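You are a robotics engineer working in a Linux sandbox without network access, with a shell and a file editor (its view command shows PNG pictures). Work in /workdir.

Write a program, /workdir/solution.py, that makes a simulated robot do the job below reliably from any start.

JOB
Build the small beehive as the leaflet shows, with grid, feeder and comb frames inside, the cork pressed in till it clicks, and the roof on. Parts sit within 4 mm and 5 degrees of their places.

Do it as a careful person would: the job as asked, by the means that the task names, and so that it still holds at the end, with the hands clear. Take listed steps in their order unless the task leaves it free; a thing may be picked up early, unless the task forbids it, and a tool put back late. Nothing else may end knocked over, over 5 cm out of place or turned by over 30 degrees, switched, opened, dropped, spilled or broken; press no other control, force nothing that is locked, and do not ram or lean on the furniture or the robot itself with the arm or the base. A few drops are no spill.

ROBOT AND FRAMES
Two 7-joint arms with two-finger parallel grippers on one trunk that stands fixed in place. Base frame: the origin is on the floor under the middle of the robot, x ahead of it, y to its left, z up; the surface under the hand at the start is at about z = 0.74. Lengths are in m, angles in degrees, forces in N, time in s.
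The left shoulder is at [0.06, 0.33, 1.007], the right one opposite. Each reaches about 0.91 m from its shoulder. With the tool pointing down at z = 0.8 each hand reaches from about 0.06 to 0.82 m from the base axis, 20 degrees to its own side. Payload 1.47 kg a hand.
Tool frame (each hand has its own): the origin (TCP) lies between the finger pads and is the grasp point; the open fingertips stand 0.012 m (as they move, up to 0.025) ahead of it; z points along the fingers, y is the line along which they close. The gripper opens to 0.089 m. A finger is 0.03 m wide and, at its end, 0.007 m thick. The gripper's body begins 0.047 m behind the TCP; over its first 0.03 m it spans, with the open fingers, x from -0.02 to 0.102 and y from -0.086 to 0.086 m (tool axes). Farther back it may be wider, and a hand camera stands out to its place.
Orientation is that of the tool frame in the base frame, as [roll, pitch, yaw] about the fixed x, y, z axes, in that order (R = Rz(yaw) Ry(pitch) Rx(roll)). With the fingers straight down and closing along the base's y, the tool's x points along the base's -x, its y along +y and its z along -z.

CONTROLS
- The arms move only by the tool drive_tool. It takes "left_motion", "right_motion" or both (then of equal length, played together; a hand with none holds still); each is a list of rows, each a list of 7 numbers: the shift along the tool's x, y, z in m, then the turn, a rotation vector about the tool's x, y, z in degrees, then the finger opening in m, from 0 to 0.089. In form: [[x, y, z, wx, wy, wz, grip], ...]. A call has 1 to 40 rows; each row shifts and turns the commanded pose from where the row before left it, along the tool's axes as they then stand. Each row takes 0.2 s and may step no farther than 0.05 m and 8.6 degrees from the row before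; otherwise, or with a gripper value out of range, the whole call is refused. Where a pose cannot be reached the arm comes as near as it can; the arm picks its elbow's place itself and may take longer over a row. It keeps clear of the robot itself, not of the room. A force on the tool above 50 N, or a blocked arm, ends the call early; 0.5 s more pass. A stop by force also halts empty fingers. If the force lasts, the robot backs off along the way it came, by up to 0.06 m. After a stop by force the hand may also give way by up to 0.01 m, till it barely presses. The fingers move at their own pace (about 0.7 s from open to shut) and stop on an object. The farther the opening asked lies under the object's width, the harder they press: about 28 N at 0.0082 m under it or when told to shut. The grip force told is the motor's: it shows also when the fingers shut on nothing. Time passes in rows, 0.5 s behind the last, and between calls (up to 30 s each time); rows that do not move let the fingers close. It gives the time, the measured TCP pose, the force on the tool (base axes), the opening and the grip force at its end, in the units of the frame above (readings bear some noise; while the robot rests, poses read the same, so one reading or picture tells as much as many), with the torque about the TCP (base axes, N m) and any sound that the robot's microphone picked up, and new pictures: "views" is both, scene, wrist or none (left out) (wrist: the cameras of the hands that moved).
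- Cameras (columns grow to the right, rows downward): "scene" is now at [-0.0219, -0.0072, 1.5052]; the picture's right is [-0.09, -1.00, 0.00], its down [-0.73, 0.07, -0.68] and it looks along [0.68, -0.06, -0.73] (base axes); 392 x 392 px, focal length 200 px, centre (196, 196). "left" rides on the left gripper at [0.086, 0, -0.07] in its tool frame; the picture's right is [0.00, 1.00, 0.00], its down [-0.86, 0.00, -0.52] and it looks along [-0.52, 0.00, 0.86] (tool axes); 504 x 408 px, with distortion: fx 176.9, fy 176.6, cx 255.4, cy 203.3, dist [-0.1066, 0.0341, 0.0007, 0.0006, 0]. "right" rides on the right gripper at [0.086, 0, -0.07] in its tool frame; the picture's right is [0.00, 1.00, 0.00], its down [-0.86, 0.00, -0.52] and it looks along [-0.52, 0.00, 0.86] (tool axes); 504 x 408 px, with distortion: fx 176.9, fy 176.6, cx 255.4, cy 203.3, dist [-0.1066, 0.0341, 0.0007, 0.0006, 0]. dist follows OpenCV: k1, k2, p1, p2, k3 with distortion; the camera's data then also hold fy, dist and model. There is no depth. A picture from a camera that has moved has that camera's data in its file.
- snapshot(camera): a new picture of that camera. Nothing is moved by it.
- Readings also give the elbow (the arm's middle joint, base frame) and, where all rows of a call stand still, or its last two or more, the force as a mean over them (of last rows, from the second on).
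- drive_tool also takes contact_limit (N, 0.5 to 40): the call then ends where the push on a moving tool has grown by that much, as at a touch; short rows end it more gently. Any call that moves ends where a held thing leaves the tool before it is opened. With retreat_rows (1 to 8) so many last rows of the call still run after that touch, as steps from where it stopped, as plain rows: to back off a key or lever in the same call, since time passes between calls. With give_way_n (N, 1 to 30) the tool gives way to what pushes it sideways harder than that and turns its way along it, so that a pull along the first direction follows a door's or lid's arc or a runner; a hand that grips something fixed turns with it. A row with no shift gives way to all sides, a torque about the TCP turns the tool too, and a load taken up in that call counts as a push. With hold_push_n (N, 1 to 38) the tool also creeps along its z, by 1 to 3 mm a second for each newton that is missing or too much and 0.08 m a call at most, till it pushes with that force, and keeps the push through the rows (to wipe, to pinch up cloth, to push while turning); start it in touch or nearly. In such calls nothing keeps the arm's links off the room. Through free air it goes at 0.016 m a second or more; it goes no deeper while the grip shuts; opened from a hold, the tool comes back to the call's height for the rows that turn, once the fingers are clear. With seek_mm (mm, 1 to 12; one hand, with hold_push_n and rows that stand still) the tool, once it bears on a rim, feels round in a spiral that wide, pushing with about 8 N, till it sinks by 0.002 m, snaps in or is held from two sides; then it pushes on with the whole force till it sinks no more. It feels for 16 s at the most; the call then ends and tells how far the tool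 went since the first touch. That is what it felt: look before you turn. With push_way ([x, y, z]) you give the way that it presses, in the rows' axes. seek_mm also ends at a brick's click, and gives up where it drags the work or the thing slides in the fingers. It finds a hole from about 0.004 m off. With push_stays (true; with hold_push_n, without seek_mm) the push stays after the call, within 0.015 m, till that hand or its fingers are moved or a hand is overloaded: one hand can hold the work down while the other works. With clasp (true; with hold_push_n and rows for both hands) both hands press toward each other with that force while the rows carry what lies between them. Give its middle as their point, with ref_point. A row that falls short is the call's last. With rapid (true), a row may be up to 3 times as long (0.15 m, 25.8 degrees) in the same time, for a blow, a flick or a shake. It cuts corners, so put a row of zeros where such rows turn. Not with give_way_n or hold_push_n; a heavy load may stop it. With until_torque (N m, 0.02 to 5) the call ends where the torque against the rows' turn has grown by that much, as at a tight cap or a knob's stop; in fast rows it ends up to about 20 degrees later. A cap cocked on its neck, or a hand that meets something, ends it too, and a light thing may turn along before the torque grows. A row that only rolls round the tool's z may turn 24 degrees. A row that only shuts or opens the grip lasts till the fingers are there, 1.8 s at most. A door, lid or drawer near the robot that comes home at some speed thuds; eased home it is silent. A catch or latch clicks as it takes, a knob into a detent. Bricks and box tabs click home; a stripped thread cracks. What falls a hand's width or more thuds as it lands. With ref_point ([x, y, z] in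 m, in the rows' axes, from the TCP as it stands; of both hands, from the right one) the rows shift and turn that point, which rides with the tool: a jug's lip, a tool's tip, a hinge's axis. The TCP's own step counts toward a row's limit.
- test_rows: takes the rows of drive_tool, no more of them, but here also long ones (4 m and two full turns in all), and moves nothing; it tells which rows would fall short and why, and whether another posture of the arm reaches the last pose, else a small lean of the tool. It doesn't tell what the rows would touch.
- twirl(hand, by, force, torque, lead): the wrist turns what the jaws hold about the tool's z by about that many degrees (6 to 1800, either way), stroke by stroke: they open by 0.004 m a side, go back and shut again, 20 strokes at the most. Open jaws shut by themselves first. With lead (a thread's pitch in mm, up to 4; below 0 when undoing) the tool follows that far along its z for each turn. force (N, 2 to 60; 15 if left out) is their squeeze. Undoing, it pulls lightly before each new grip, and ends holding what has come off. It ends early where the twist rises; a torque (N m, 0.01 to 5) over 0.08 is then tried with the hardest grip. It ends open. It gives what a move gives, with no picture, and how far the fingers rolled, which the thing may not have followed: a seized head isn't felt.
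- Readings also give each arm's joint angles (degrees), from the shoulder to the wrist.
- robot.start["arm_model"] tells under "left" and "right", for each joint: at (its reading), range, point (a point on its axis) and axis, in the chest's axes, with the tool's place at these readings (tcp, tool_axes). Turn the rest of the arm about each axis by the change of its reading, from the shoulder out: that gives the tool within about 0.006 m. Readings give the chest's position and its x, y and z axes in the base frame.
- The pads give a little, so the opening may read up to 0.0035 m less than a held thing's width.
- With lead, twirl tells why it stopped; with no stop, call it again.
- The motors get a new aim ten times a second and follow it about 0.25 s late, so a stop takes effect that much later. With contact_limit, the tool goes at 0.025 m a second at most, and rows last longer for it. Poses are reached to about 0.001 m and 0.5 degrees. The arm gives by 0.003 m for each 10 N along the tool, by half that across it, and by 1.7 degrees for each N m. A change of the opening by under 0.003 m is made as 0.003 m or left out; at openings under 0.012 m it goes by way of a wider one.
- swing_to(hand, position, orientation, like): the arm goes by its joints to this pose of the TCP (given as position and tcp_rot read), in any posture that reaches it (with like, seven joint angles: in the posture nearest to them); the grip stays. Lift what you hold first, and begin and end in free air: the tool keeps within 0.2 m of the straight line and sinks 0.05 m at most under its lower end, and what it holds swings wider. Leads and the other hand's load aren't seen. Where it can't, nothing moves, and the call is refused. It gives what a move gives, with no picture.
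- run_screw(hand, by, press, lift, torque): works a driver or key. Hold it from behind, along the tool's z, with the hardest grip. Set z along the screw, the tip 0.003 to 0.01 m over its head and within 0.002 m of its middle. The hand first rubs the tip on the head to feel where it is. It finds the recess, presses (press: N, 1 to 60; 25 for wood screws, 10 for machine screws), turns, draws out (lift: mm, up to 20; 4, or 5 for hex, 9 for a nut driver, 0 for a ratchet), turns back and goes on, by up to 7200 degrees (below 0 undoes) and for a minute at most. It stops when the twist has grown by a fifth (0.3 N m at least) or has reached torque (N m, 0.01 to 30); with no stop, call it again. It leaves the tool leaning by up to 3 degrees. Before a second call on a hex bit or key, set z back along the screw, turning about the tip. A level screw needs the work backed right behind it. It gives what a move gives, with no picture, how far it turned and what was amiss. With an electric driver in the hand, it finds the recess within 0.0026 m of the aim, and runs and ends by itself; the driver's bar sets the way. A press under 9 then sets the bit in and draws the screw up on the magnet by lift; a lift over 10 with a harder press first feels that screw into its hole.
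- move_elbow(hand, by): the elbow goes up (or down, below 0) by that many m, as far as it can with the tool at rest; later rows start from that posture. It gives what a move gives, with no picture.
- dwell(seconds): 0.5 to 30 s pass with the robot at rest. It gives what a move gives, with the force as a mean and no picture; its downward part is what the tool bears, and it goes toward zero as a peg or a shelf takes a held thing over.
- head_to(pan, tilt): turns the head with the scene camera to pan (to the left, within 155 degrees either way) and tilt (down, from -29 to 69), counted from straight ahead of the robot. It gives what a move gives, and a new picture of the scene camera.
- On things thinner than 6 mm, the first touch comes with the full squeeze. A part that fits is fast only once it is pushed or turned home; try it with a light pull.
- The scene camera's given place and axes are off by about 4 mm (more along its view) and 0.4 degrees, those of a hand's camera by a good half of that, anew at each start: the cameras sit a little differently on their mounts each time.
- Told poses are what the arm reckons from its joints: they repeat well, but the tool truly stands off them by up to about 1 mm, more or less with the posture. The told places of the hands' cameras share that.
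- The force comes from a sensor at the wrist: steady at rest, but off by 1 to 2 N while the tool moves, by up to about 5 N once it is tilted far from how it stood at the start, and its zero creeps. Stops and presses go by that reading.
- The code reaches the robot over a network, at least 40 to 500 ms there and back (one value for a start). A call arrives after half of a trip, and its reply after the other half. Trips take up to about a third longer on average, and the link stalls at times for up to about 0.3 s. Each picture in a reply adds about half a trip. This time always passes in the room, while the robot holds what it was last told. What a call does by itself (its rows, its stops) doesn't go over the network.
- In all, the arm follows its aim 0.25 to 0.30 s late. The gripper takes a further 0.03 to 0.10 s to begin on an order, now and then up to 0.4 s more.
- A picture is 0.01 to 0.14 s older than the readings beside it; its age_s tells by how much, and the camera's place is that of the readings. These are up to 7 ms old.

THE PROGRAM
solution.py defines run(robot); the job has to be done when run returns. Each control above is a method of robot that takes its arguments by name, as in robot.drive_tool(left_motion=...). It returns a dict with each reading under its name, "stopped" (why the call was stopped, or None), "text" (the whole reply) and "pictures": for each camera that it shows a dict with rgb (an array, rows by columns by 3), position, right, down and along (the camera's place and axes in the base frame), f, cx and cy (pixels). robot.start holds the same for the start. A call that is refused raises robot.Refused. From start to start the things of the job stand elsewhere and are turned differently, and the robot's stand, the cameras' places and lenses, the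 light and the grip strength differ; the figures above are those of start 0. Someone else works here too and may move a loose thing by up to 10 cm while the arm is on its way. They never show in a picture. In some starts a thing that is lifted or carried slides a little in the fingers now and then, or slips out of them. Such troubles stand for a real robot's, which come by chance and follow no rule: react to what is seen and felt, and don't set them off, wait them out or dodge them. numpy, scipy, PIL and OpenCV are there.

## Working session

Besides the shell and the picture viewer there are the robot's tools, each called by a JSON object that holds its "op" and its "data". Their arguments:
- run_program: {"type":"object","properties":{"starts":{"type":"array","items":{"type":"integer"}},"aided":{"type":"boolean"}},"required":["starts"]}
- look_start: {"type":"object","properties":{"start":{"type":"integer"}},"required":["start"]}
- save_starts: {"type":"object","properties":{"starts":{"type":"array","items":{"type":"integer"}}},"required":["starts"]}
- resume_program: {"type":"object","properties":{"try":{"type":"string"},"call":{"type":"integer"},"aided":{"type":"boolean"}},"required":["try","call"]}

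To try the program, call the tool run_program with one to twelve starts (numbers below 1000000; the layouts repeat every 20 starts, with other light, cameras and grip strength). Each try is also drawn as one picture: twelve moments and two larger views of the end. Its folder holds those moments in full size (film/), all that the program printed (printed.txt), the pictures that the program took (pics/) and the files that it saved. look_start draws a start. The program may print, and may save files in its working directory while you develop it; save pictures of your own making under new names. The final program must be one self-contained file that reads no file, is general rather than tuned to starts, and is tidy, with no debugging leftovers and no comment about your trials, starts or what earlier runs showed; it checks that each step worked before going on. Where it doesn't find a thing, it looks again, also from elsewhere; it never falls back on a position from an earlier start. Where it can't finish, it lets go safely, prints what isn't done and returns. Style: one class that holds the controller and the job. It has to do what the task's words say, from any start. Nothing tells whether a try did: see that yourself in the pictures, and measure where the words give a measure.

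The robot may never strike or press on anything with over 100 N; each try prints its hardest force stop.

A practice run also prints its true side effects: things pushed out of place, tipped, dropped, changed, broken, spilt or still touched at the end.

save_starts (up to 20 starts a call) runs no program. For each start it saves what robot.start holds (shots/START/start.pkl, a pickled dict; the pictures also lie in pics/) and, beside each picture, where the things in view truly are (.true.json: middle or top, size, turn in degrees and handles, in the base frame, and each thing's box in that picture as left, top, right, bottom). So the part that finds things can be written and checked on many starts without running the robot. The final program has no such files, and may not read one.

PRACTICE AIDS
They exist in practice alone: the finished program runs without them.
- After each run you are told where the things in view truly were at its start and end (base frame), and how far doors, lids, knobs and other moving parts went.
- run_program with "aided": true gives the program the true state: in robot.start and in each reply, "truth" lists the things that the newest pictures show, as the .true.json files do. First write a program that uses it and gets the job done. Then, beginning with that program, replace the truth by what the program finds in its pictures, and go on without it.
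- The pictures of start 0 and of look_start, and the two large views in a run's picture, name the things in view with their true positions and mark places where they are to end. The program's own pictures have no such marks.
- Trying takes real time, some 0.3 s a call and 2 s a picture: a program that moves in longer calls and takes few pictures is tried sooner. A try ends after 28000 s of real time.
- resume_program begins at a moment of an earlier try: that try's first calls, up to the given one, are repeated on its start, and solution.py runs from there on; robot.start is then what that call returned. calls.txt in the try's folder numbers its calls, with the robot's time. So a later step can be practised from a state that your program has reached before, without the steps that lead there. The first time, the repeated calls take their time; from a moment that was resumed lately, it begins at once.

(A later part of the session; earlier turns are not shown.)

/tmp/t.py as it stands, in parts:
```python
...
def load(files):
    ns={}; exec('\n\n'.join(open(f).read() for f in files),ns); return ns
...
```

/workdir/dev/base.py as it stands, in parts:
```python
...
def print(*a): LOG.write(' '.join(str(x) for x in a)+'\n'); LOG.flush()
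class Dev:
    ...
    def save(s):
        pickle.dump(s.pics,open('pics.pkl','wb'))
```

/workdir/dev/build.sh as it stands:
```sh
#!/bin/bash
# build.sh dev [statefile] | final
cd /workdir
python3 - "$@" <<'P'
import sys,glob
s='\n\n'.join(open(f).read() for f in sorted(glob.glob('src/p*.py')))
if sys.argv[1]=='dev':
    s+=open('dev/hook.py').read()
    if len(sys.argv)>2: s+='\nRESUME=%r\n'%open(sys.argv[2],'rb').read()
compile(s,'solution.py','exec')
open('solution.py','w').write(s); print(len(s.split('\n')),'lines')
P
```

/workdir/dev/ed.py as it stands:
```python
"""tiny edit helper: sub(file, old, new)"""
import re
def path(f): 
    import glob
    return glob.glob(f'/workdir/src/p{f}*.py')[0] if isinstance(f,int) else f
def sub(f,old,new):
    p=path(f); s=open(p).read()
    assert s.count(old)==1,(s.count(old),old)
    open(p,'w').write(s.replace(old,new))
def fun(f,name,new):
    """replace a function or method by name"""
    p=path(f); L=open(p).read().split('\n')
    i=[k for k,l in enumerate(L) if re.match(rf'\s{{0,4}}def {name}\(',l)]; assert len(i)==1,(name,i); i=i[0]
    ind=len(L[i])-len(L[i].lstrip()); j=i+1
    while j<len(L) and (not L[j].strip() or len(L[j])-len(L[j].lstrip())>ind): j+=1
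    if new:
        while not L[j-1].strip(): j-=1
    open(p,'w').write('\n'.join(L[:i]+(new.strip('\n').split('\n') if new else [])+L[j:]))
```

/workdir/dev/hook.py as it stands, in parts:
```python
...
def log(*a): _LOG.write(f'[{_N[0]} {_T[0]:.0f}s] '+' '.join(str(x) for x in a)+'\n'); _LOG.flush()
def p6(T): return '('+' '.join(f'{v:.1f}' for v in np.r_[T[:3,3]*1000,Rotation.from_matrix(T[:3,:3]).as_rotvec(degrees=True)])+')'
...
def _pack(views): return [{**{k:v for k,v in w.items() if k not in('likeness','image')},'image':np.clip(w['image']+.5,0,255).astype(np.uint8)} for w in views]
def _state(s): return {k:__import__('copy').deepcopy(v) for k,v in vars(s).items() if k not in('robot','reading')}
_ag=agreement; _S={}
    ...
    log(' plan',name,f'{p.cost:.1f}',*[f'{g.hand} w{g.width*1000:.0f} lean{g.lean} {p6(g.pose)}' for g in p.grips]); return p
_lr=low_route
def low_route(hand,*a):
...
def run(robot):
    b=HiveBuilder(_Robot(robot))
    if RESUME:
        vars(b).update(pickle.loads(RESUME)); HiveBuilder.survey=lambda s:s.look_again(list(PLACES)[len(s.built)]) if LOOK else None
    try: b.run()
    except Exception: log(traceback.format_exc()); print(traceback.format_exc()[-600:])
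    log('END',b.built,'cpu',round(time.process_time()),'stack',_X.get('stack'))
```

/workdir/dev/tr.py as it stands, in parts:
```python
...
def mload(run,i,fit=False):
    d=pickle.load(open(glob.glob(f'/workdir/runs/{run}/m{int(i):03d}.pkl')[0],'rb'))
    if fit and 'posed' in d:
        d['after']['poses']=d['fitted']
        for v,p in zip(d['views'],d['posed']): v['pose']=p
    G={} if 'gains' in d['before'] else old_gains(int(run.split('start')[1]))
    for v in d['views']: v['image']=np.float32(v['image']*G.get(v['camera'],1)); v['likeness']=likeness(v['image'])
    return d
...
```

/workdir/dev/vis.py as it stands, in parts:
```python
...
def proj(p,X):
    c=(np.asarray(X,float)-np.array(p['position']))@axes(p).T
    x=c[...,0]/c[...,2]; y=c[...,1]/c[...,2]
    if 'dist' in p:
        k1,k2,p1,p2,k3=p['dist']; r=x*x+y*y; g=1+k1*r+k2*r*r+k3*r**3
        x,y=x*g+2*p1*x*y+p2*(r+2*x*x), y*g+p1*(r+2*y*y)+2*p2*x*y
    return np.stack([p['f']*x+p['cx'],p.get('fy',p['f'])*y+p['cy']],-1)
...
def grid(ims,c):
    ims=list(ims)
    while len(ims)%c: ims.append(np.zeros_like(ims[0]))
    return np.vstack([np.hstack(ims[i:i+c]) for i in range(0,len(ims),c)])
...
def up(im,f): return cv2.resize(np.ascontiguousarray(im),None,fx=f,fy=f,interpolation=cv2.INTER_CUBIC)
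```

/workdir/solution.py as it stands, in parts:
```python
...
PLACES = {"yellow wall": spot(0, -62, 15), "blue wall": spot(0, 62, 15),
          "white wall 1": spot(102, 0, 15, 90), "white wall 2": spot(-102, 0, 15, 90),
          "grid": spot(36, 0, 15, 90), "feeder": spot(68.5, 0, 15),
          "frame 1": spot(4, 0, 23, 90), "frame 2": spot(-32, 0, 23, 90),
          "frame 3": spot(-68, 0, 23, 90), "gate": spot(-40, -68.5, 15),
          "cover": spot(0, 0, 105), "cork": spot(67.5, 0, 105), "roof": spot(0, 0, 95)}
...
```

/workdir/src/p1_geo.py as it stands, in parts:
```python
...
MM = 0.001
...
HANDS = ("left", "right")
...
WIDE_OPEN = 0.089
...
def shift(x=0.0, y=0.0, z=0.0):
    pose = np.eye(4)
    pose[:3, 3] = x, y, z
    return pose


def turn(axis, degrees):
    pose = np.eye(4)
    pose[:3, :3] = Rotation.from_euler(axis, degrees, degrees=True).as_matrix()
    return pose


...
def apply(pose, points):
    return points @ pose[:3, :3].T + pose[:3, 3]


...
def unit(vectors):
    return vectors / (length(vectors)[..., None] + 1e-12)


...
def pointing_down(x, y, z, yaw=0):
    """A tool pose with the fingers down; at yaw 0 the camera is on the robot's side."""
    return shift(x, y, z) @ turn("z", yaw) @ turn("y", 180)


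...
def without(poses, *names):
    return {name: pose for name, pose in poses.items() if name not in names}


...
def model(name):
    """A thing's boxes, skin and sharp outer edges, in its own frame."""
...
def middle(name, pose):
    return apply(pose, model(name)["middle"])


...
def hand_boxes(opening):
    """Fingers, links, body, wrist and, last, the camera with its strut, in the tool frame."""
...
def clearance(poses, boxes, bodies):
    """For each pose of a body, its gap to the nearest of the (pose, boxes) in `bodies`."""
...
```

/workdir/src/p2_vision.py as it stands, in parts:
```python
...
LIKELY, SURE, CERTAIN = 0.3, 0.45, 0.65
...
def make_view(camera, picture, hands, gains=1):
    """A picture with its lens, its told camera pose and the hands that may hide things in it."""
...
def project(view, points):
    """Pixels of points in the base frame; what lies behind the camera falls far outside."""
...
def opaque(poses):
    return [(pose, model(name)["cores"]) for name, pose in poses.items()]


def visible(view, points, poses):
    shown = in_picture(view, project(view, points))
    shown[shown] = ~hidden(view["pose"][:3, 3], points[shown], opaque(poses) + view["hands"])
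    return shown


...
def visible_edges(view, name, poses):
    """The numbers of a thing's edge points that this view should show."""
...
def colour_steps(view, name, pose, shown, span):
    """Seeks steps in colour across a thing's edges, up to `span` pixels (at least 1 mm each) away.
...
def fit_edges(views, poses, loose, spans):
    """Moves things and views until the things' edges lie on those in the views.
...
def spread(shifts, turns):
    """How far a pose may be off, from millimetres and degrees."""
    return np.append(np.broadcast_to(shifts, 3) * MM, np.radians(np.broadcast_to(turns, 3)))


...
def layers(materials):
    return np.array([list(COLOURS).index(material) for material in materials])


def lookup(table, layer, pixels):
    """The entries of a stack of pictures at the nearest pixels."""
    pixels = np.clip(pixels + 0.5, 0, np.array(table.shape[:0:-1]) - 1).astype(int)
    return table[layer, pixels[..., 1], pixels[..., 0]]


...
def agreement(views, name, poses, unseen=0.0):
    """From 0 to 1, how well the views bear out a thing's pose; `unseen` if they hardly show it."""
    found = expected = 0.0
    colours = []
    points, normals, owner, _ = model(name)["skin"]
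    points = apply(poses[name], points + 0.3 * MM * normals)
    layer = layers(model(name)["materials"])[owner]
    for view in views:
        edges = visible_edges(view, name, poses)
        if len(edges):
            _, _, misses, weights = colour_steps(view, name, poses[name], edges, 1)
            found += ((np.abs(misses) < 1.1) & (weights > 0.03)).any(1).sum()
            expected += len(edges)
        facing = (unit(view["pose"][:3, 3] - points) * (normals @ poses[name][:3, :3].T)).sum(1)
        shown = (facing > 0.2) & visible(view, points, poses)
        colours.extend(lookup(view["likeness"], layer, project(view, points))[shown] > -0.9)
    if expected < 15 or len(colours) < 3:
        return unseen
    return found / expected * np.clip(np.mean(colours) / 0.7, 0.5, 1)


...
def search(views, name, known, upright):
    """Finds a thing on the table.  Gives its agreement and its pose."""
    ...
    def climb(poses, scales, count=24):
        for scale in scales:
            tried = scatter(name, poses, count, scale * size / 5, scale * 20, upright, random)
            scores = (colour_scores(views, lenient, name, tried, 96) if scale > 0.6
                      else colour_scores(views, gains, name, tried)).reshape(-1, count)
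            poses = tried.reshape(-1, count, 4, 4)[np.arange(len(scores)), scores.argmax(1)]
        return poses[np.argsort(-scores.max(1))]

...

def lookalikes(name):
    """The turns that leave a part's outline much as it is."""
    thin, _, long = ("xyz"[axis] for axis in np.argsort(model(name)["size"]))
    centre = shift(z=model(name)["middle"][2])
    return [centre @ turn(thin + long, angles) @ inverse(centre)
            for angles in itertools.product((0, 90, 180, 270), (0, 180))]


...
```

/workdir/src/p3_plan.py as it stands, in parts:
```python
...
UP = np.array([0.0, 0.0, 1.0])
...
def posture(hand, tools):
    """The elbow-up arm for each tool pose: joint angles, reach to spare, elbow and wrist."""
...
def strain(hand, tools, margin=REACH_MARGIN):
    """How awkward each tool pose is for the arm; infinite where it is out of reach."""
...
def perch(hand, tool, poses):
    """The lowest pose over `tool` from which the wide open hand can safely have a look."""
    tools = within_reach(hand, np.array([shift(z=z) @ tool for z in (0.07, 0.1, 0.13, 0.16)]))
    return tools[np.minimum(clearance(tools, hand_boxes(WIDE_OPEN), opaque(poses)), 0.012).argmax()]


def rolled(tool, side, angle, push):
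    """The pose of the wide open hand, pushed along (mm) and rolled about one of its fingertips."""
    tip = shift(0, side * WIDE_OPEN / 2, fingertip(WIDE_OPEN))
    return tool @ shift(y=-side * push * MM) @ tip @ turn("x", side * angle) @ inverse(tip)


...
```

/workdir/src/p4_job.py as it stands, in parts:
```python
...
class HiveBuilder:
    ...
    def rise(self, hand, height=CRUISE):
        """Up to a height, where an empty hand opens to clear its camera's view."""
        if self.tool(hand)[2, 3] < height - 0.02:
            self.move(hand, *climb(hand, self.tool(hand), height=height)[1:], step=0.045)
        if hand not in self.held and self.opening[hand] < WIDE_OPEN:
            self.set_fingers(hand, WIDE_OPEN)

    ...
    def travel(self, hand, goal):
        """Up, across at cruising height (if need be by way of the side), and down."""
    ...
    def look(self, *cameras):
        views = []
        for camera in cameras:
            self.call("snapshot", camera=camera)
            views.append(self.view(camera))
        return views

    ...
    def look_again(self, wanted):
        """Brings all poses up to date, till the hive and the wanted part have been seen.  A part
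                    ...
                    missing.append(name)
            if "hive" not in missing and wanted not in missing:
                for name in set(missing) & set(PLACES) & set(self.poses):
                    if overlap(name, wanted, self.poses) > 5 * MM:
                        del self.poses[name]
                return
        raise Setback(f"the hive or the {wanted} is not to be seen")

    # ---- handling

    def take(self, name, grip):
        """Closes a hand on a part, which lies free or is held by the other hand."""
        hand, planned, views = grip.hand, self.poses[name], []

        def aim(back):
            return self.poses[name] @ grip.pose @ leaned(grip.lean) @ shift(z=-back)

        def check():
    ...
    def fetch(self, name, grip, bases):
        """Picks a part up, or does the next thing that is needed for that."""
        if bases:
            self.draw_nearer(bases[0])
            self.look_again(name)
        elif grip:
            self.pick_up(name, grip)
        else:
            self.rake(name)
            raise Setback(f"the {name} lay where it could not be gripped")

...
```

```bash
cd /workdir; grep -E " m[0-9]+ [lrs]+ \| hive" runs/0*/log.txt | grep -E "^runs/0(2[2-9]|3)" | cut -c1-120 | awk '{print}' | head -40; grep -E " m[0-9]+ [lrs]+ \| rack" runs/0*/log.txt | grep -E "^runs/0(2[2-9]|3)" | cut -c1-120; ls runs/036_start108/pics | grep png | tr '\n' ' ' | cut -c1100-2000; cat runs/036_start108/pics/$(ls runs/036_start108/pics | grep left.json | tail -1)
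```

```text
runs/022_start12/log.txt:[343 733s]  m50 l | hive 0.89 (-1.5 1.5 0.0 0.0 0.0 -0.0) 
runs/022_start12/log.txt:[346 738s]  m51 l | hive 0.89 (0.7 -0.0 0.0 0.0 0.0 0.0) 
runs/024_start11/log.txt:[483 963s]  m62 l | hive 0.50 (-1.5 -0.8 0.0 0.0 0.0 0.0) 
runs/024_start11/log.txt:[486 967s]  m63 l | hive 0.61 (0.4 -0.1 0.0 0.0 0.0 -0.0) 
runs/024_start8/log.txt:[314 683s]  m47 l | hive 0.55 (-0.3 -1.3 0.0 0.0 0.0 0.1) 
runs/024_start8/log.txt:[317 688s]  m48 l | hive 0.74 (0.7 -0.1 0.0 0.0 0.0 0.0) 
runs/025_start8/log.txt:[388 860s]  m52 l | hive 0.62 (-0.4 -1.2 0.0 0.0 0.0 0.0) 
runs/025_start8/log.txt:[391 865s]  m53 l | hive 0.46 (0.7 -0.0 0.0 0.0 0.0 -0.0) 
runs/033_start2/log.txt:[113 278s]  m10 r | hive 0.97 (-0.5 0.0 0.0 0.0 0.0 -0.1) 
runs/033_start2/log.txt:[116 282s]  m11 r | hive 0.99 (0.2 0.4 0.0 0.0 0.0 -0.0) 
runs/037_start107/log.txt:[217 463s]  m31 rl | hive 0.83 (-0.6 -0.9 0.0 0.0 0.0 0.0) 
runs/037_start108/log.txt:[218 440s]  m31 rl | hive 0.92 (0.2 0.0 0.0 0.0 0.0 -0.0) 
runs/037_start108/log.txt:[324 644s]  m48 l | hive 0.50 (-1.5 0.8 0.0 0.0 0.0 0.0) 
runs/037_start108/log.txt:[327 648s]  m49 l | hive 0.50 (0.6 -0.1 0.0 0.0 0.0 -0.0) 
runs/022_start13/log.txt:[321 632s]  m47 l | rack 0.89 (-1.3 -0.1 0.0 0.0 0.0 0.1) 
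runs/022_start13/log.txt:[324 636s]  m48 l | rack 0.79 (0.1 -0.2 0.0 0.0 0.0 -0.1) 
runs/033_start2/log.txt:[69 163s]  m7 l | rack 0.62 (1.0 1.6 0.0 0.0 0.0 -0.1) 
runs/033_start2/log.txt:[72 167s]  m8 l | rack 0.60 (0.0 0.2 0.0 0.0 0.0 0.0) 
runs/033_start5/log.txt:[773 1835s]  m76 l | rack 0.90 (0.7 -0.3 0.0 0.0 0.0 0.0) 
runs/033_start5/log.txt:[776 1840s]  m77 l | rack 0.81 (-0.4 0.1 0.0 0.0 0.0 -0.1) 
ng 345_right.png 346_left.png 350_right.png 351_left.png 354_right.png 355_left.png 365_left.png 368_left.png 372_scene.png 373_scene.png 376_left.png 378_left.png 380_left.png 382_left.png 385_left.png 390_right.png 393_right.png 395_right.png 397_right.png 400_right.png 407_left.png 410_scene.png 411_scene.png 414_left.png 416_left.png 418_left.png 420_left.png 423_left.png 427_right.png 429_right.png 431_right.png 433_right.png 437_right.png 443_left.png 447_scene.png 448_scene.png 451_left.png 453_left.png 455_left.png 457_left.png 460_left.png 464_right.png 466_right.png 468_right.png 470_right.png 473_right.png 480_left.png 483_left.png 487_scene.png 488_scene.png 491_left.png 493_left.png 495_left.png 497_left.png 500_left.png 504_right.png 506_right.png 508_right.png 510_right.png 513_right.png 520_left.png 523_left.png 527_scene.png 528_scene.png 531_left.png 533_left.png 535_lef
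{"position": [0.5627, -0.158, 1.0693], "right": [-0.9686, -0.2487, -0.0026], "down": [-0.215, 0.8319, 0.5116], "along": [-0.125, 0.4961, -0.8592], "f": 176.9, "cx": 255.4, "cy": 203.3, "fy": 176.6, "dist": [-0.1066, 0.0341, 0.0007, 0.0006, 0], "model": "radial", "age_s": 0.034}
```

```bash
cd /workdir/dev; export OMP_NUM_THREADS=1 OPENBLAS_NUM_THREADS=1 PYTHONPATH=.:$PYTHONPATH; cat > v11.py <<'E'
"""v11.py name run:i ...: whole views with matched edges"""
from tr import *
n=sys.argv[1]; ims=[]; f=1
for a in sys.argv[2:]:
    d=mload(*a.split(':'),True); P=d['fitted']
    for v in d['views']:
        e=visible_edges(v,n,P)
        pts,_,mi,w=colour_steps(v,n,P[n],e,1); ok=((np.abs(mi)<1.1)&(w>.03)).any(1); print(ok.sum(),len(ok),agreement([v],n,P))
        im=vis.up(np.clip(v['image'],0,255).astype(np.uint8),f)
        for a,o in zip(project(v,pts),ok):
            x,y=np.round((a+.5)*f-.5).astype(int); im[y:y+2,x:x+2]=(0,255,0) if o else (255,0,0)
        ims.append(im[::-1,::-1])
vis.save('a',vis.grid(ims,3))
E
python3 v11.py hive 037_start108:48 037_start108:49 024_start11:62
```

```text
269 325 0.5067503924646782
254 304 0.49733709273182963
266 318 0.4920458749537551
```

View /workdir/view/a.png

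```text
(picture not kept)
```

```bash
cd /workdir/dev; export OMP_NUM_THREADS=1 OPENBLAS_NUM_THREADS=1 PYTHONPATH=.:$PYTHONPATH; cat > v12.py <<'E'
"""low agreements in logged measurements, split into edge share and colour share"""
from tr import *
import re
from multiprocessing import Pool
R=[]
for f in sorted(glob.glob('/workdir/runs/0*/log.txt')):
    r=f.split('/')[-2]
    if int(r[:3])<int(sys.argv[1]) or r=='035_start12': continue
    L=open(f).read().split('\n')
    for k,l in enumerate(L):
        m=re.search(r'\]  m(\d+) ',l)
        if m:
            for n,s in re.findall(r'\| ([a-z 123]+) (\d\.\d\d)',l):
                if float(s)<.56 and 'seated' not in L[k+1]: R.append((r,m[1],n,s,'FAIL' in l,'after' if any('INPLACE' in x for x in L[k:k+5]) else ''))
def one(x):
    r,i,n,s,fail,w=x; d=mload(r,i,True); P=d['fitted']; fo=ex=0; col=[]
    pts,nor,own,_=model(n)['skin']; pts=apply(P[n],pts+.3*MM*nor); lay=layers(model(n)['materials'])[own]
    for v in d['views']:
        e=visible_edges(v,n,P)
        if len(e): _,_,mi,we=colour_steps(v,n,P[n],e,1); fo+=((np.abs(mi)<1.1)&(we>.03)).any(1).sum(); ex+=len(e)
        sh=((unit(v['pose'][:3,3]-pts)*(nor@P[n][:3,:3].T)).sum(1)>.2)&visible(v,pts,P); col.extend(lookup(v['likeness'],lay,project(v,pts))[sh]>-.9)
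    return f"{r}:{i} {n} {s} {'FAIL' if fail else ''} {w} edges {fo}/{ex} colour {sum(col)}/{len(col)}"
if __name__=='__main__':
    with Pool(2) as P:
        for x in P.imap(one,R): print(x)
E
python3 v12.py 22
```

```text
024_start11:40 feeder 0.05 FAIL  edges 33/356 colour 22/59
024_start11:62 hive 0.50   edges 266/318 colour 7/17
024_start3:17 white wall 2 0.49   edges 117/120 colour 3/12
024_start8:47 hive 0.55   edges 287/327 colour 8/16
025_start8:53 hive 0.46   edges 254/304 colour 5/13
028_start8:11 cork 0.00 FAIL  edges 0/76 colour 0/74
030_start3:10 roof 0.40 FAIL  edges 90/222 colour 59/64
030_start3:12 roof 0.29 FAIL  edges 55/190 colour 51/63
030_start3:14 roof 0.35 FAIL  edges 72/206 colour 61/65
030_start3:16 roof 0.34 FAIL  edges 75/222 colour 57/64
033_start0:49 feeder 0.47  after edges 235/275 colour 20/52
033_start2:59 frame 2 0.54  after edges 192/352 colour 110/132
035_start14:36 feeder 0.09 FAIL  edges 70/362 colour 10/78
037_start107:30 feeder 0.36 FAIL  edges 79/111 colour 1/19
037_start107:67 cork 0.00 FAIL  edges 0/78 colour 0/71
037_start108:48 hive 0.50   edges 269/325 colour 6/14
037_start108:49 hive 0.50   edges 254/304 colour 5/12
```

```bash
cd /workdir/dev; export OMP_NUM_THREADS=1 OPENBLAS_NUM_THREADS=1 PYTHONPATH=.:$PYTHONPATH; python3 - <<'E'
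from ed import *
sub(2,'''    return found / expected * np.clip(np.mean(colours) / 0.7, 0.5, 1)''','''    suits = (sum(colours) + 10) / (len(colours) + 10)
    return found / expected * np.clip(suits / 0.7, 0.5, 1)''')
E
cd ../runs/036_start107; ls pics | grep png | sed 's/.png//; s/_left/l/; s/_right/r/; s/_scene/S/' | awk '$1+0>400' | tr '\n' ' '; cat ../../dev/vis.py | head -40
```

```text
1001l 1006r 1008r 1010r 1012r 1015r 1021r 1024r 1036r 1037l 1041r 1042l 1047r 1048l 410r 411l 416r 417l 422r 423l 426r 427l 437r 440r 451r 452l 456r 457l 460r 461l 469r 472r 482S 483S 485l 487l 489l 491l 494l 499r 501r 503r 505r 509r 514r 517r 522S 523S 525l 527l 529l 531l 534l 538r 540r 542r 544r 547r 554l 557l 561S 562S 565l 567l 569l 571l 574l 578r 580r 582r 584r 587r 594r 597r 604S 605S 607l 609l 611l 613l 616l 620r 622r 624r 626r 629r 636r 639r 649r 650l 654r 655l 660r 661l 676S 677S 679l 681l 683l 685l 688l 693r 695r 697r 699r 702r 709r 712r 722r 723l 727r 728l 743S 744S 746l 748l 750l 752l 755l 759r 761r 763r 765r 768r 775r 778r 788r 789l 793r 794l 808S 809S 811l 813l 815l 817l 820l 824r 826r 828r 830r 833r 839r 843r 850S 851S 853l 855l 857l 859l 862l 866r 868r 870r 872r 875r 881r 884r 896r 897l 901r 902l 916S 917S 919l 921l 923l 925l 928l 933r 935r 937r 939r 942r 948r 951r 963r 964l 968r 969l 974r 975l 989S 990S 992l 994l 996l 998l import numpy as np, cv2, pickle, json
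def K(p): return np.array([[p['f'],0,p['cx']],[0,p.get('fy',p['f']),p['cy']],[0,0,1.]])
def axes(p): return np.array([p['right'],p['down'],p['along']],float)
def proj(p,X):
    c=(np.asarray(X,float)-np.array(p['position']))@axes(p).T
    x=c[...,0]/c[...,2]; y=c[...,1]/c[...,2]
    if 'dist' in p:
        k1,k2,p1,p2,k3=p['dist']; r=x*x+y*y; g=1+k1*r+k2*r*r+k3*r**3
        x,y=x*g+2*p1*x*y+p2*(r+2*x*x), y*g+p1*(r+2*y*y)+2*p2*x*y
    return np.stack([p['f']*x+p['cx'],p.get('fy',p['f'])*y+p['cy']],-1)
def ray(p,uv):
    n=cv2.undistortPointsIter(np.array(uv,float).reshape(-1,1,2),K(p),np.array(p.get('dist',np.zeros(5)),float),None,None,(3,50,1e-9)).reshape(-1,2)
    return np.c_[n,np.ones(len(n))]@axes(p)
def ortho(p,o,u,v,w,h,res):
    a=(np.arange(int(w/res))*res-w/2); b=(np.arange(int(h/res))*res-h/2)
    X=np.array(o)+a[None,:,None]*np.array(u)+b[:,None,None]*np.array(v)
    m=proj(p,X).astype(np.float32)
    return cv2.remap(p['rgb'],m[...,0],m[...,1],cv2.INTER_CUBIC)
def save(n,im): cv2.imwrite('/workdir/view/'+n+'.png',np.ascontiguousarray(im[...,::-1]) if im.ndim==3 else im)
def grid(ims,c):
    ims=list(ims)
    while len(ims)%c: ims.append(np.zeros_like(ims[0]))
    return np.vstack([np.hstack(ims[i:i+c]) for i in range(0,len(ims),c)])
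def load(run): return pickle.load(open(f'/workdir/runs/{run}/pics.pkl','rb'))
def up(im,f): return cv2.resize(np.ascontiguousarray(im),None,fx=f,fy=f,interpolation=cv2.INTER_CUBIC)
```

```bash
cd /workdir/dev; export OMP_NUM_THREADS=1 OPENBLAS_NUM_THREADS=1 PYTHONPATH=.:$PYTHONPATH; cat > pv.py <<'E'
"""pv.py run cols [x,y,z,half] 469r ...: pictures of a final run, whole or cropped about a point"""
import sys,json,vis,cv2,numpy as np
ims=[]; X=None
for a in sys.argv[3:]:
    if ',' in a: *X,h=map(float,a.split(',')); h=int(h); continue
    b=f"/workdir/runs/{sys.argv[1]}/pics/{int(a[:-1]):03d}_{dict(l='left',r='right',S='scene')[a[-1]]}"
    im=cv2.imread(b+'.png')[...,::-1]; p=json.load(open(b+'.json'))
    if X: im=cv2.resize(cv2.getRectSubPix(np.ascontiguousarray(im),(2*h,2*h),tuple(vis.proj(p,X).tolist())),(240,240),interpolation=cv2.INTER_CUBIC)
    else: im=cv2.resize(im,(378,306))
    im=np.ascontiguousarray(im if a[-1]=='S' else im[::-1,::-1]); cv2.putText(im,a,(3,14),0,.5,(255,255,0)); ims.append(im)
vis.save('a',vis.grid(ims,int(sys.argv[2])))
E
python3 pv.py 036_start107 4 469r 472r 483S 514r 517r 554r 557r 594r 597r 636r 639r 649r
```

```text
[ WARN:0@0.076] global loadsave.cpp:275 findDecoder imread_('/workdir/runs/036_start107/pics/554_right.png'): can't open/read file: check file path/integrity
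Traceback (most recent call last):
  File "/workdir/dev/pv.py", line 7, in <module>
    im=cv2.imread(b+'.png')[...,::-1]; p=json.load(open(b+'.json'))
       ~~~~~~~~~~~~~~~~~~~~^^^^^^^^^^
TypeError: 'NoneType' object is not subscriptable
```

View /workdir/view/a.png

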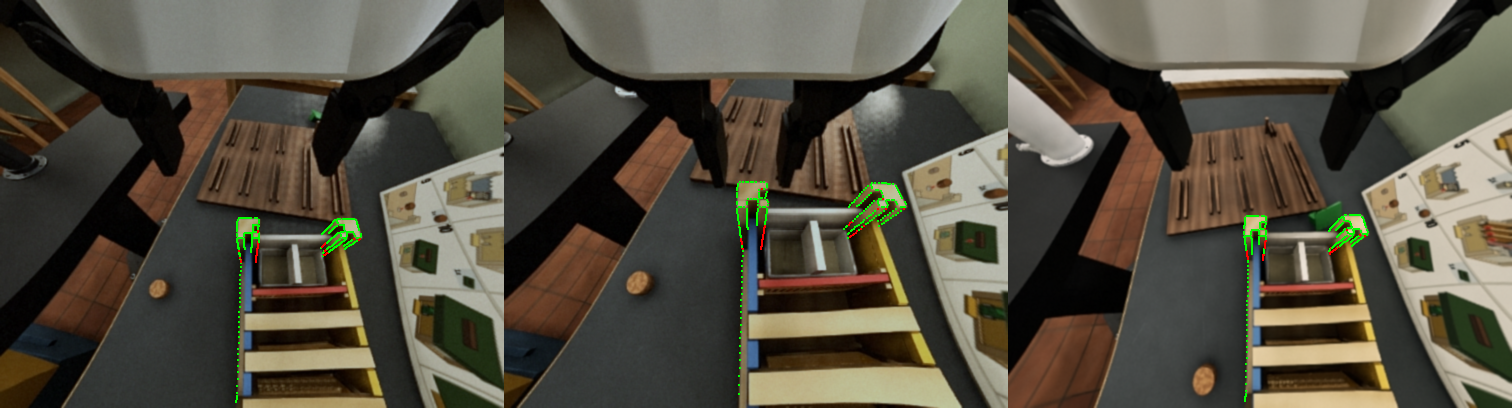

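```bash
cd /workdir/dev; export PYTHONPATH=.:$PYTHONPATH; python3 pv.py 036_start107 4 469r 472r 514r 517r 554l 557l 594r 597r 636r 639r 649r 661l
```

```text
(no output)
```

View /workdir/view/a.png

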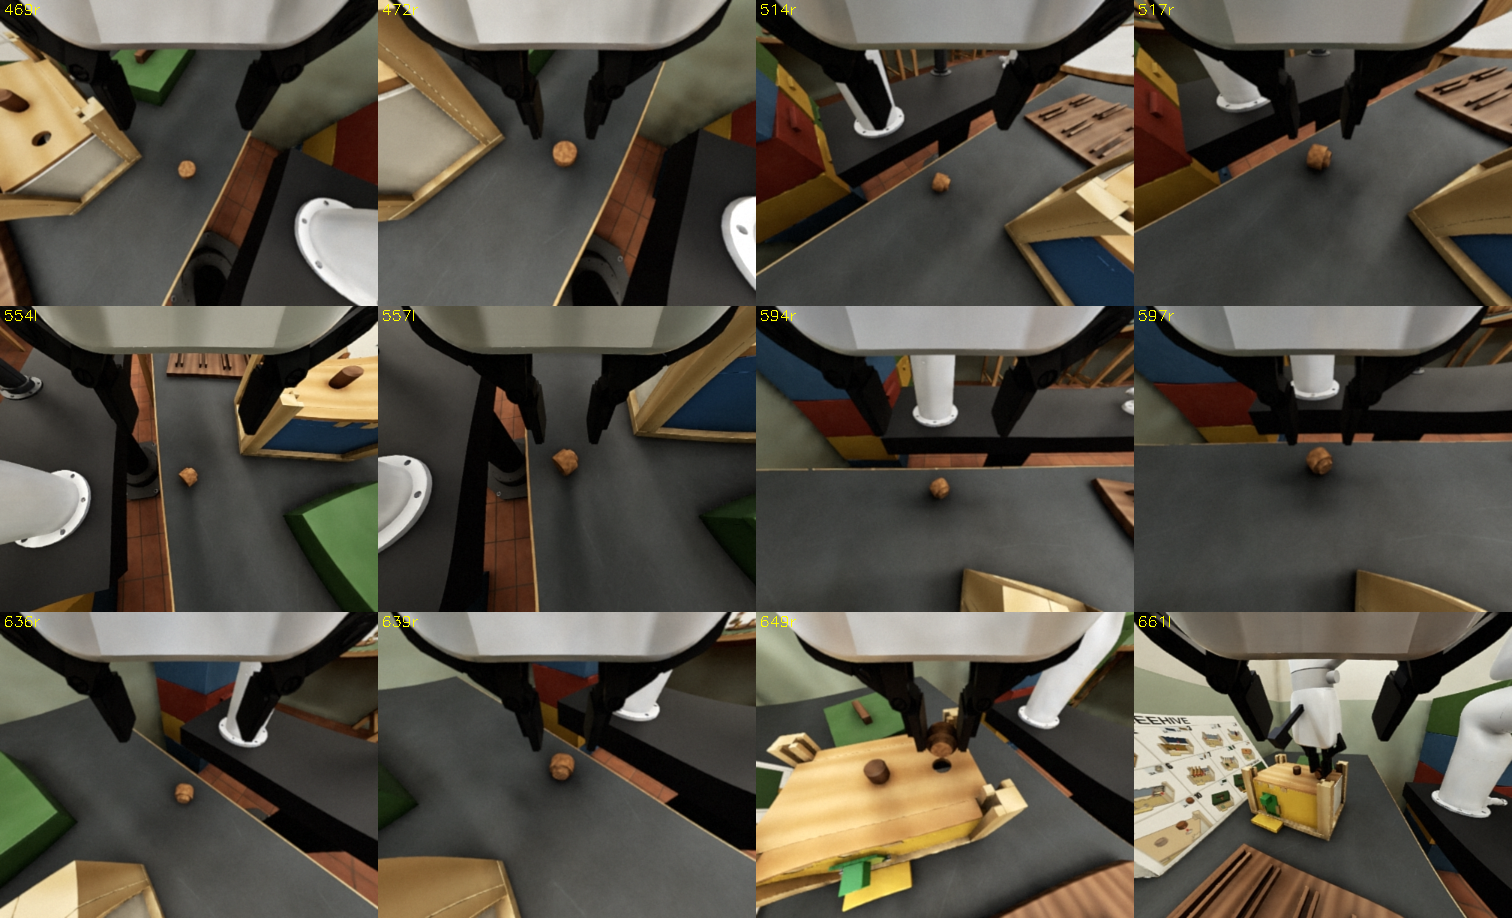

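```bash
cd /workdir/dev; export PYTHONPATH=.:$PYTHONPATH; cat > v13.py <<'E'
import json,vis,cv2,numpy as np
ims=[]
for a,(x,y) in dict(a472r=(565-378,153),a514r=(940-756,183),a517r=(1319-1134,157),a554l=(188,476-306),a557l=(566-378,461-306),a594r=(939-756,488-306),a597r=(1320-1134,460-306),a636r=(184,793-612),a639r=(562-378,766-612),a649r=(941-756,740-612)).items():
    b=f"/workdir/runs/036_start107/pics/{int(a[1:-1]):03d}_{dict(l='left',r='right')[a[-1]]}"
    im=np.ascontiguousarray(cv2.imread(b+'.png')[::-1,::-1,::-1]); im=np.uint8(255*(im/255)**.7)
    im=cv2.resize(cv2.getRectSubPix(im,(56,56),(x/.75,y/.75)),(280,280),interpolation=cv2.INTER_CUBIC); cv2.putText(im,a[1:],(3,14),0,.5,(255,255,0)); ims.append(im)
vis.save('a',vis.grid(ims,5))
E
python3 v13.py
```

```text
(no output)
```

View /workdir/view/a.png

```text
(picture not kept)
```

```bash
cd /workdir/dev; export PYTHONPATH=.:$PYTHONPATH; python3 pv.py 036_start107 6 0.477,-0.223,0.865,35 650l 655l 661l 660r 709r 712r 723l 728l 727r 775r 778r 794l 839r 843r 881r 884r 902l 948r 951r 975l 1021r 1024r 1042l 1048l
```

```text
(no output)
```

View /workdir/view/a.png

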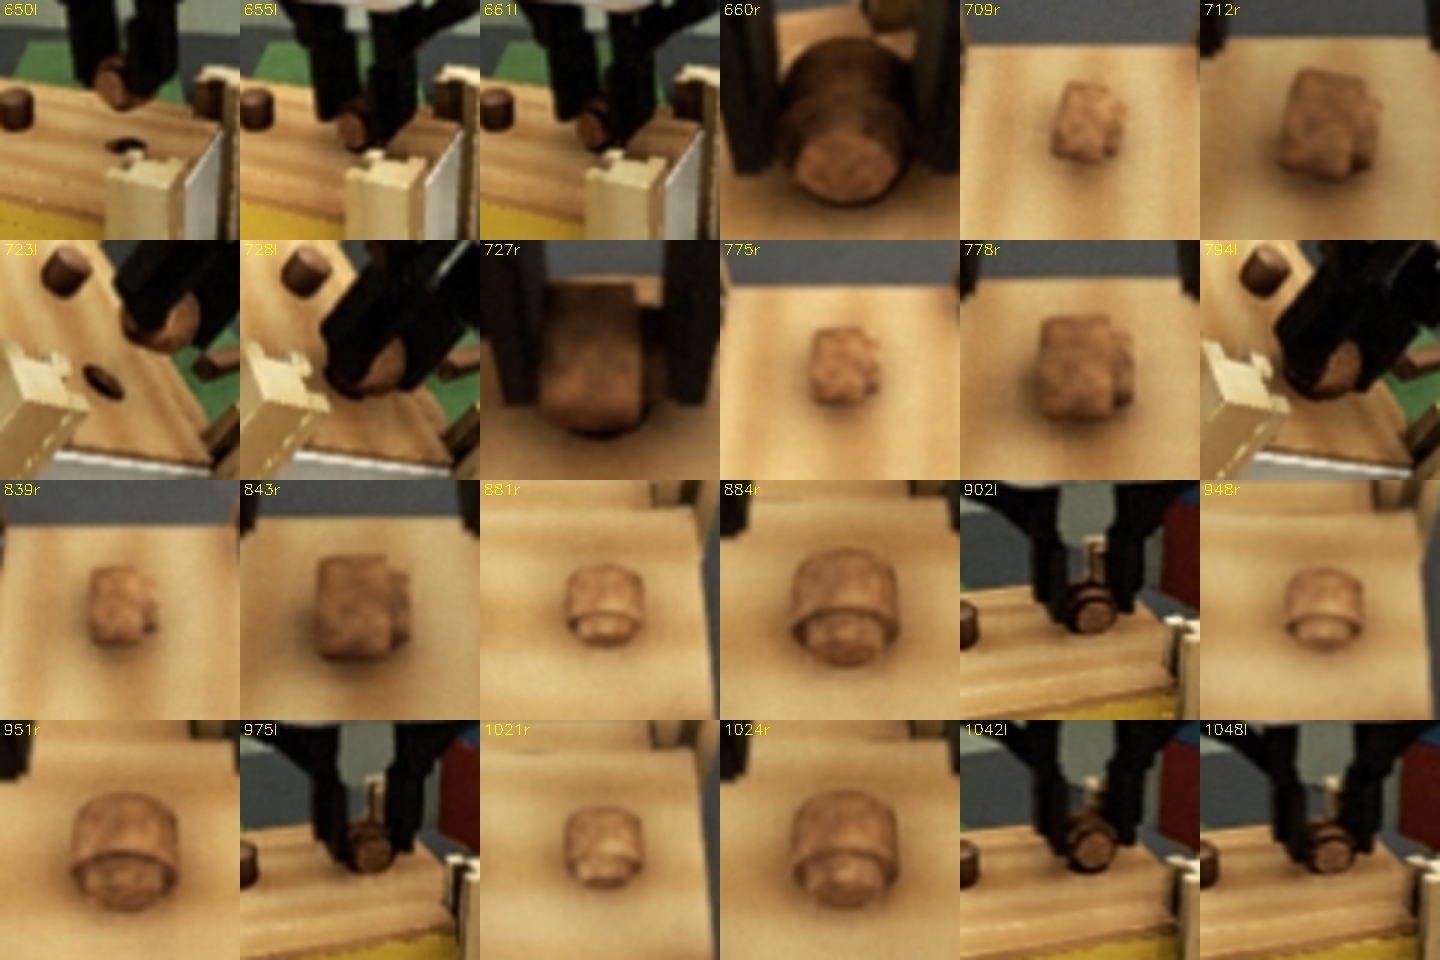

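```bash
cd /workdir/dev; export OMP_NUM_THREADS=1 OPENBLAS_NUM_THREADS=1 PYTHONPATH=.:$PYTHONPATH; cat > v14.py <<'E'
from tr import *
import re
st=pickle.load(open(sorted(glob.glob('/workdir/runs/037_start107/state*.pkl'),key=lambda f:int(re.findall(r'\d+',f)[-1]))[-2],'rb'))
def fv(a):
    c=dict(l='left',r='right')[a[-1]]; b=f"/workdir/runs/036_start107/pics/{int(a[:-1]):03d}_{c}"
    p=json.load(open(b+'.json')); p['rgb']=cv2.imread(b+'.png')[...,::-1]; p['dist']=np.array(p['dist'])
    v=make_view(c,p,[],st['gains'][c]); v['pose']=v['pose']@st['mounts'][c]; return v
def tri(V,px):
    A=np.zeros((3,3)); b=np.zeros(3)
    for v,u in zip(V,px):
        n=cv2.undistortPoints(np.array([[[503-u[0]/.75,407-u[1]/.75]]],float),np.array([[v['focal'][0],0,v['centre'][0]],[0,v['focal'][1],v['centre'][1]],[0,0,1]]),v['distortion']).ravel()
        d=unit(v['pose'][:3,:3]@[*n,1]); o=v['pose'][:3,3]; return o+d*(0.7535-o[2])/d[2]
P=without(st['poses'],'cork')
C=[('lying3',[fv(a) for a in('517r','557l','597r')],(1319-1134,157)),('lying1',[fv(a) for a in('639r','636r')],(562-378,766-612)),
   ('hole',[fv(a) for a in('843r','884r')],None),('hole',[fv(a) for a in('778r',)],None),('hole',[fv(a) for a in('951r',)],None),('up',[fv(a) for a in('472r','469r')],(565-378,153))]
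C=[(n,V,tri(V,[u]) if u else np.array([.477,-.223,.861]),P) for n,V,u in C]
for f in sorted(glob.glob('/workdir/runs/0[23]*/log.txt')):
    r=f.split('/')[-2]
    if int(r[:3]) in (22,25,28,29):
        for i in re.findall(r'm(\d+) [lr]+ \| cork [^|\n]*\n[^\n]*\n(?:[^\n]*\n){1,2}[^\n]*took cork',open(f).read()):
            d=mload(r,i); p=d['after']['poses']; C.append((f"{r}:{i} {p['cork'][2,2]:.1f}",d['views'],middle('cork',p['cork']),without(p,'cork')))
ways=[np.eye(4),turn('x',180)]+[turn('z',y)@turn('x',90) for y in range(0,360,20)]
if __name__=='__main__':
  for n,V,c,P in C:
    S=[]; t=time.time()
    for w in ways:
        pose=shift(*c)@w@shift(*-model('cork')['middle'])
        loose=[(['cork'],shift(*c),spread((4,4,2),(1,1,10)))]+[([k],None,spread(0.6,0.1)) for k in range(len(V))]
        W,f,_=fit_edges(V,{**P,'cork':pose},loose,(6,4,3,2,2)); S.append(agreement(W,'cork',f))
    print(n,np.round(S[:2],2),(np.array(S[2:])*100).astype(int),f'{time.time()-t:.0f}s')
E
python3 v14.py
```

```text
lying3 [0.46 0.49] [37 44 42 44 47 54 49 39 35 36 39 39 36 44 69 70 72 38] 1s
lying1 [0.73 0.62] [42 49 67 59 52 62 64 63 57 50 52 58 53 61 60 81 80 53] 0s
hole [0.64 0.56] [84 69 49 53 64 57 51 63 68 58 50 37 55 52 48 42 85 83] 1s
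hole [0.58 0.57] [74 43 64 54 64 43 50 41 53 48 35 50 60 56 48 56 47 75] 0s
hole [0.78 0.65] [82 71 62 57 62 70 58 64 72 72 64 55 59 45 61 53 87 83] 0s
up [0.83 0.57] [56 50 52 38 55 47 53 59 58 59 58 40 54 54 59 60 50 50] 0s
022_start1:65 1.0 [0.92 0.53] [63 51 57 55 59 71 54 51 66 45 57 52 45 59 68 76 50 50] 0s
022_start12:69 1.0 [0.62 0.59] [42 53 54 43 41 39 38 42 42 43 39 46 51 47 50 40 62 56] 0s
022_start13:66 1.0 [0.82 0.61] [56 56 44 52 53 51 50 57 56 53 41 49 53 40 41 52 57 53] 0s
022_start14:66 1.0 [0.75 0.71] [47 52 60 45 41 53 50 34 36 40 44 51 44 48 44 56 48 52] 0s
022_start6:67 1.0 [0.71 0.56] [57 45 39 62 60 60 56 58 55 47 53 60 51 57 49 52 57 54] 0s
025_start3:68 1.0 [0.75 0.69] [43 51 45 55 58 51 60 59 63 40 46 50 54 66 66 54 62 57] 0s
025_start8:76 1.0 [0.82 0.66] [57 51 50 58 58 50 53 60 66 39 42 58 59 59 62 40 43 57] 0s
025_start9:68 1.0 [0.79 0.69] [48 57 57 63 55 56 65 71 51 55 55 66 50 54 58 70 71 72] 0s
028_start8:14 1.0 [0.74 0.68] [57 55 44 43 54 66 43 39 43 41 56 50 40 35 43 60 45 50] 0s
029_start9:10 1.0 [0.73 0.68] [40 47 62 50 47 51 46 63 39 41 44 45 43 41 39 44 57 51] 0s
```

```bash
cd /workdir/dev; export OMP_NUM_THREADS=1 OPENBLAS_NUM_THREADS=1 PYTHONPATH=.:$PYTHONPATH; python3 - <<'E'
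from ed import *
sub(2,'''def lookalikes(name):''','''def cork_pose(views, poses):
    """How close views show the cork: upright, on its side or head or, if clearly so, aslant."""
    centre, best = shift(*middle("cork", poses["cork"])), (SURE, poses["cork"])
    slack = [([number], None, spread(0.6, 0.1)) for number in range(len(views))]
    for pitch, yaw in [(0, 0), (180, 0), *itertools.product((30, 60, 90), range(0, 360, 20))]:
        aslant = pitch % 90 > 0
        start = centre @ turn("xz", (pitch, yaw)) @ shift(*-model("cork")["middle"])
        loose = [(["cork"], centre, spread((4, 4, 2), (8 * aslant, 8 * aslant, 10))), *slack]
        posed, fitted, _ = fit_edges(views, {**poses, "cork": start}, loose, (6, 4, 3, 2, 2))
        score = agreement(posed, "cork", fitted) - 0.06 * aslant
        if score > best[0]:
            best = score, fitted["cork"]
    return best[1]


def lookalikes(name):''')
sub(3,'''def rolled(tool''','''def close_ups(name, poses):
    """A hand, and its poses all round a part from which the camera sees that from near."""
    rounds = []
    for hand in HANDS:
        tools = np.array([perch(hand, pointing_down(*middle(name, poses[name]) - 0.02 * UP, yaw)
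                                @ turn("y", -15), poses) for yaw in range(0, 360, 72)])
        tools = tools[np.argsort(posture(hand, tools)["joints"][:, 6])]
        costs = strain(hand, climb(hand, tools, 3), margin=4 * MM).max(0)
        costs[clearance(tools, hand_boxes(WIDE_OPEN), opaque(poses)) < 0.008] = np.inf
        rounds.append((np.minimum(costs, 9).sum(), hand, tools[costs < np.inf]))
    return min(rounds)[1:]


def rolled(tool''')
sub(4,'''    # ---- handling
''','''    def inspect_cork(self):
        """Tells which way the cork points; from afar it looks the same whichever way it lies."""
        (hand, tools), views = close_ups("cork", self.poses), []
        for tool in tools:
            with contextlib.suppress(Blocked):
                self.travel(hand, tool)
                views += self.look(hand)
        self.rise(hand)
        self.poses["cork"] = cork_pose(views, self.poses)

    # ---- handling
''')
sub(4,'''                    self.look_again(name)
                if not (troubles''','''                    self.look_again(name)
                    if name == "cork" and not self.held:
                        self.inspect_cork()
                if not (troubles''')
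sub('hook.py',"_lr=low_route","""_cp=cork_pose
def cork_pose(views,poses):
    p=_cp(views,poses); _M[0]+=1; st={**_state(_B[0]),'poses':{**poses,'cork':p}}
    pickle.dump({'views':_pack(views),'before':_state(_B[0]),'after':st},open(f'm{_M[0]:03d}.pkl','wb')); log(f' inspect m{_M[0]}',len(views),p6(p@shift(z=.012)),'axis',p[:3,2].round(2),f"{_ag(views,'cork',st['poses']):.2f}"); return p
_lr=low_route""")
E
grep -E "STEP (cork|roof)" ../runs/037_start107/log.txt; ls ../runs/037_start107/state*; awk '$1>=455 && $1<=480' ../runs/036_start107/calls.txt | tr '\n' ';'; grep -n head_to ../runs/036_start107/calls.txt | tr '\n' ' '
```

```text
[468 1004s] STEP cork cpu 159
[542 1205s] STEP roof cpu 232
../runs/037_start107/state124.pkl
../runs/037_start107/state158.pkl
../runs/037_start107/state192.pkl
../runs/037_start107/state222.pkl
../runs/037_start107/state254.pkl
../runs/037_start107/state287.pkl
../runs/037_start107/state32.pkl
../runs/037_start107/state320.pkl
../runs/037_start107/state351.pkl
../runs/037_start107/state438.pkl
../runs/037_start107/state468.pkl
../runs/037_start107/state476.pkl
../runs/037_start107/state542.pkl
../runs/037_start107/state62.pkl
../runs/037_start107/state93.pkl
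455 957.2 s snapshot;456 961.1 s swing_to;457 964.7 s swing_to;458 964.9 s snapshot;459 967.9 s drive_tool;460 970.2 s swing_to;461 1003.3 s swing_to;462 1006.1 s drive_tool;463 1006.3 s snapshot;464 1007.9 s drive_tool;465 1010.3 s drive_tool;466 1010.6 s snapshot;467 1013.6 s drive_tool;468 1015.0 s drive_tool;469 1016.6 s swing_to;470 1017.9 s head_to;471 1018.2 s snapshot;472 1019.9 s swing_to;473 1020.1 s snapshot;474 1022.9 s swing_to;475 1023.1 s snapshot;476 1025.4 s swing_to;477 1025.6 s snapshot;478 1028.8 s swing_to;479 1029.0 s snapshot;480 1032.8 s swing_to;3:3 7.4 s head_to 432:432 914.6 s head_to 470:470 1017.9 s head_to 508:508 1120.6 s head_to 550:550 1230.3 s head_to 620:620 1405.7 s head_to 685:685 1572.9 s head_to 749:749 1738.7 s head_to 790:790 1845.8 s head_to 855:855 2018.0 s head_to 927:927 2196.6 s head_to 
```

```bash
cd /workdir/dev; export PYTHONPATH=.:$PYTHONPATH; python3 - <<'E'
from ed import *
sub('hook.py',"lambda s:s.look_again(list(PLACES)[len(s.built)]) if LOOK else None","lambda s:(s.look_again(list(PLACES)[len(s.built)]),len(s.built)==11 and s.inspect_cork()) if LOOK else None")
E
cd ..; dev/build.sh dev runs/037_start107/state468.pkl; echo LAST=11 >> solution.py
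```

```text
2037 lines
```

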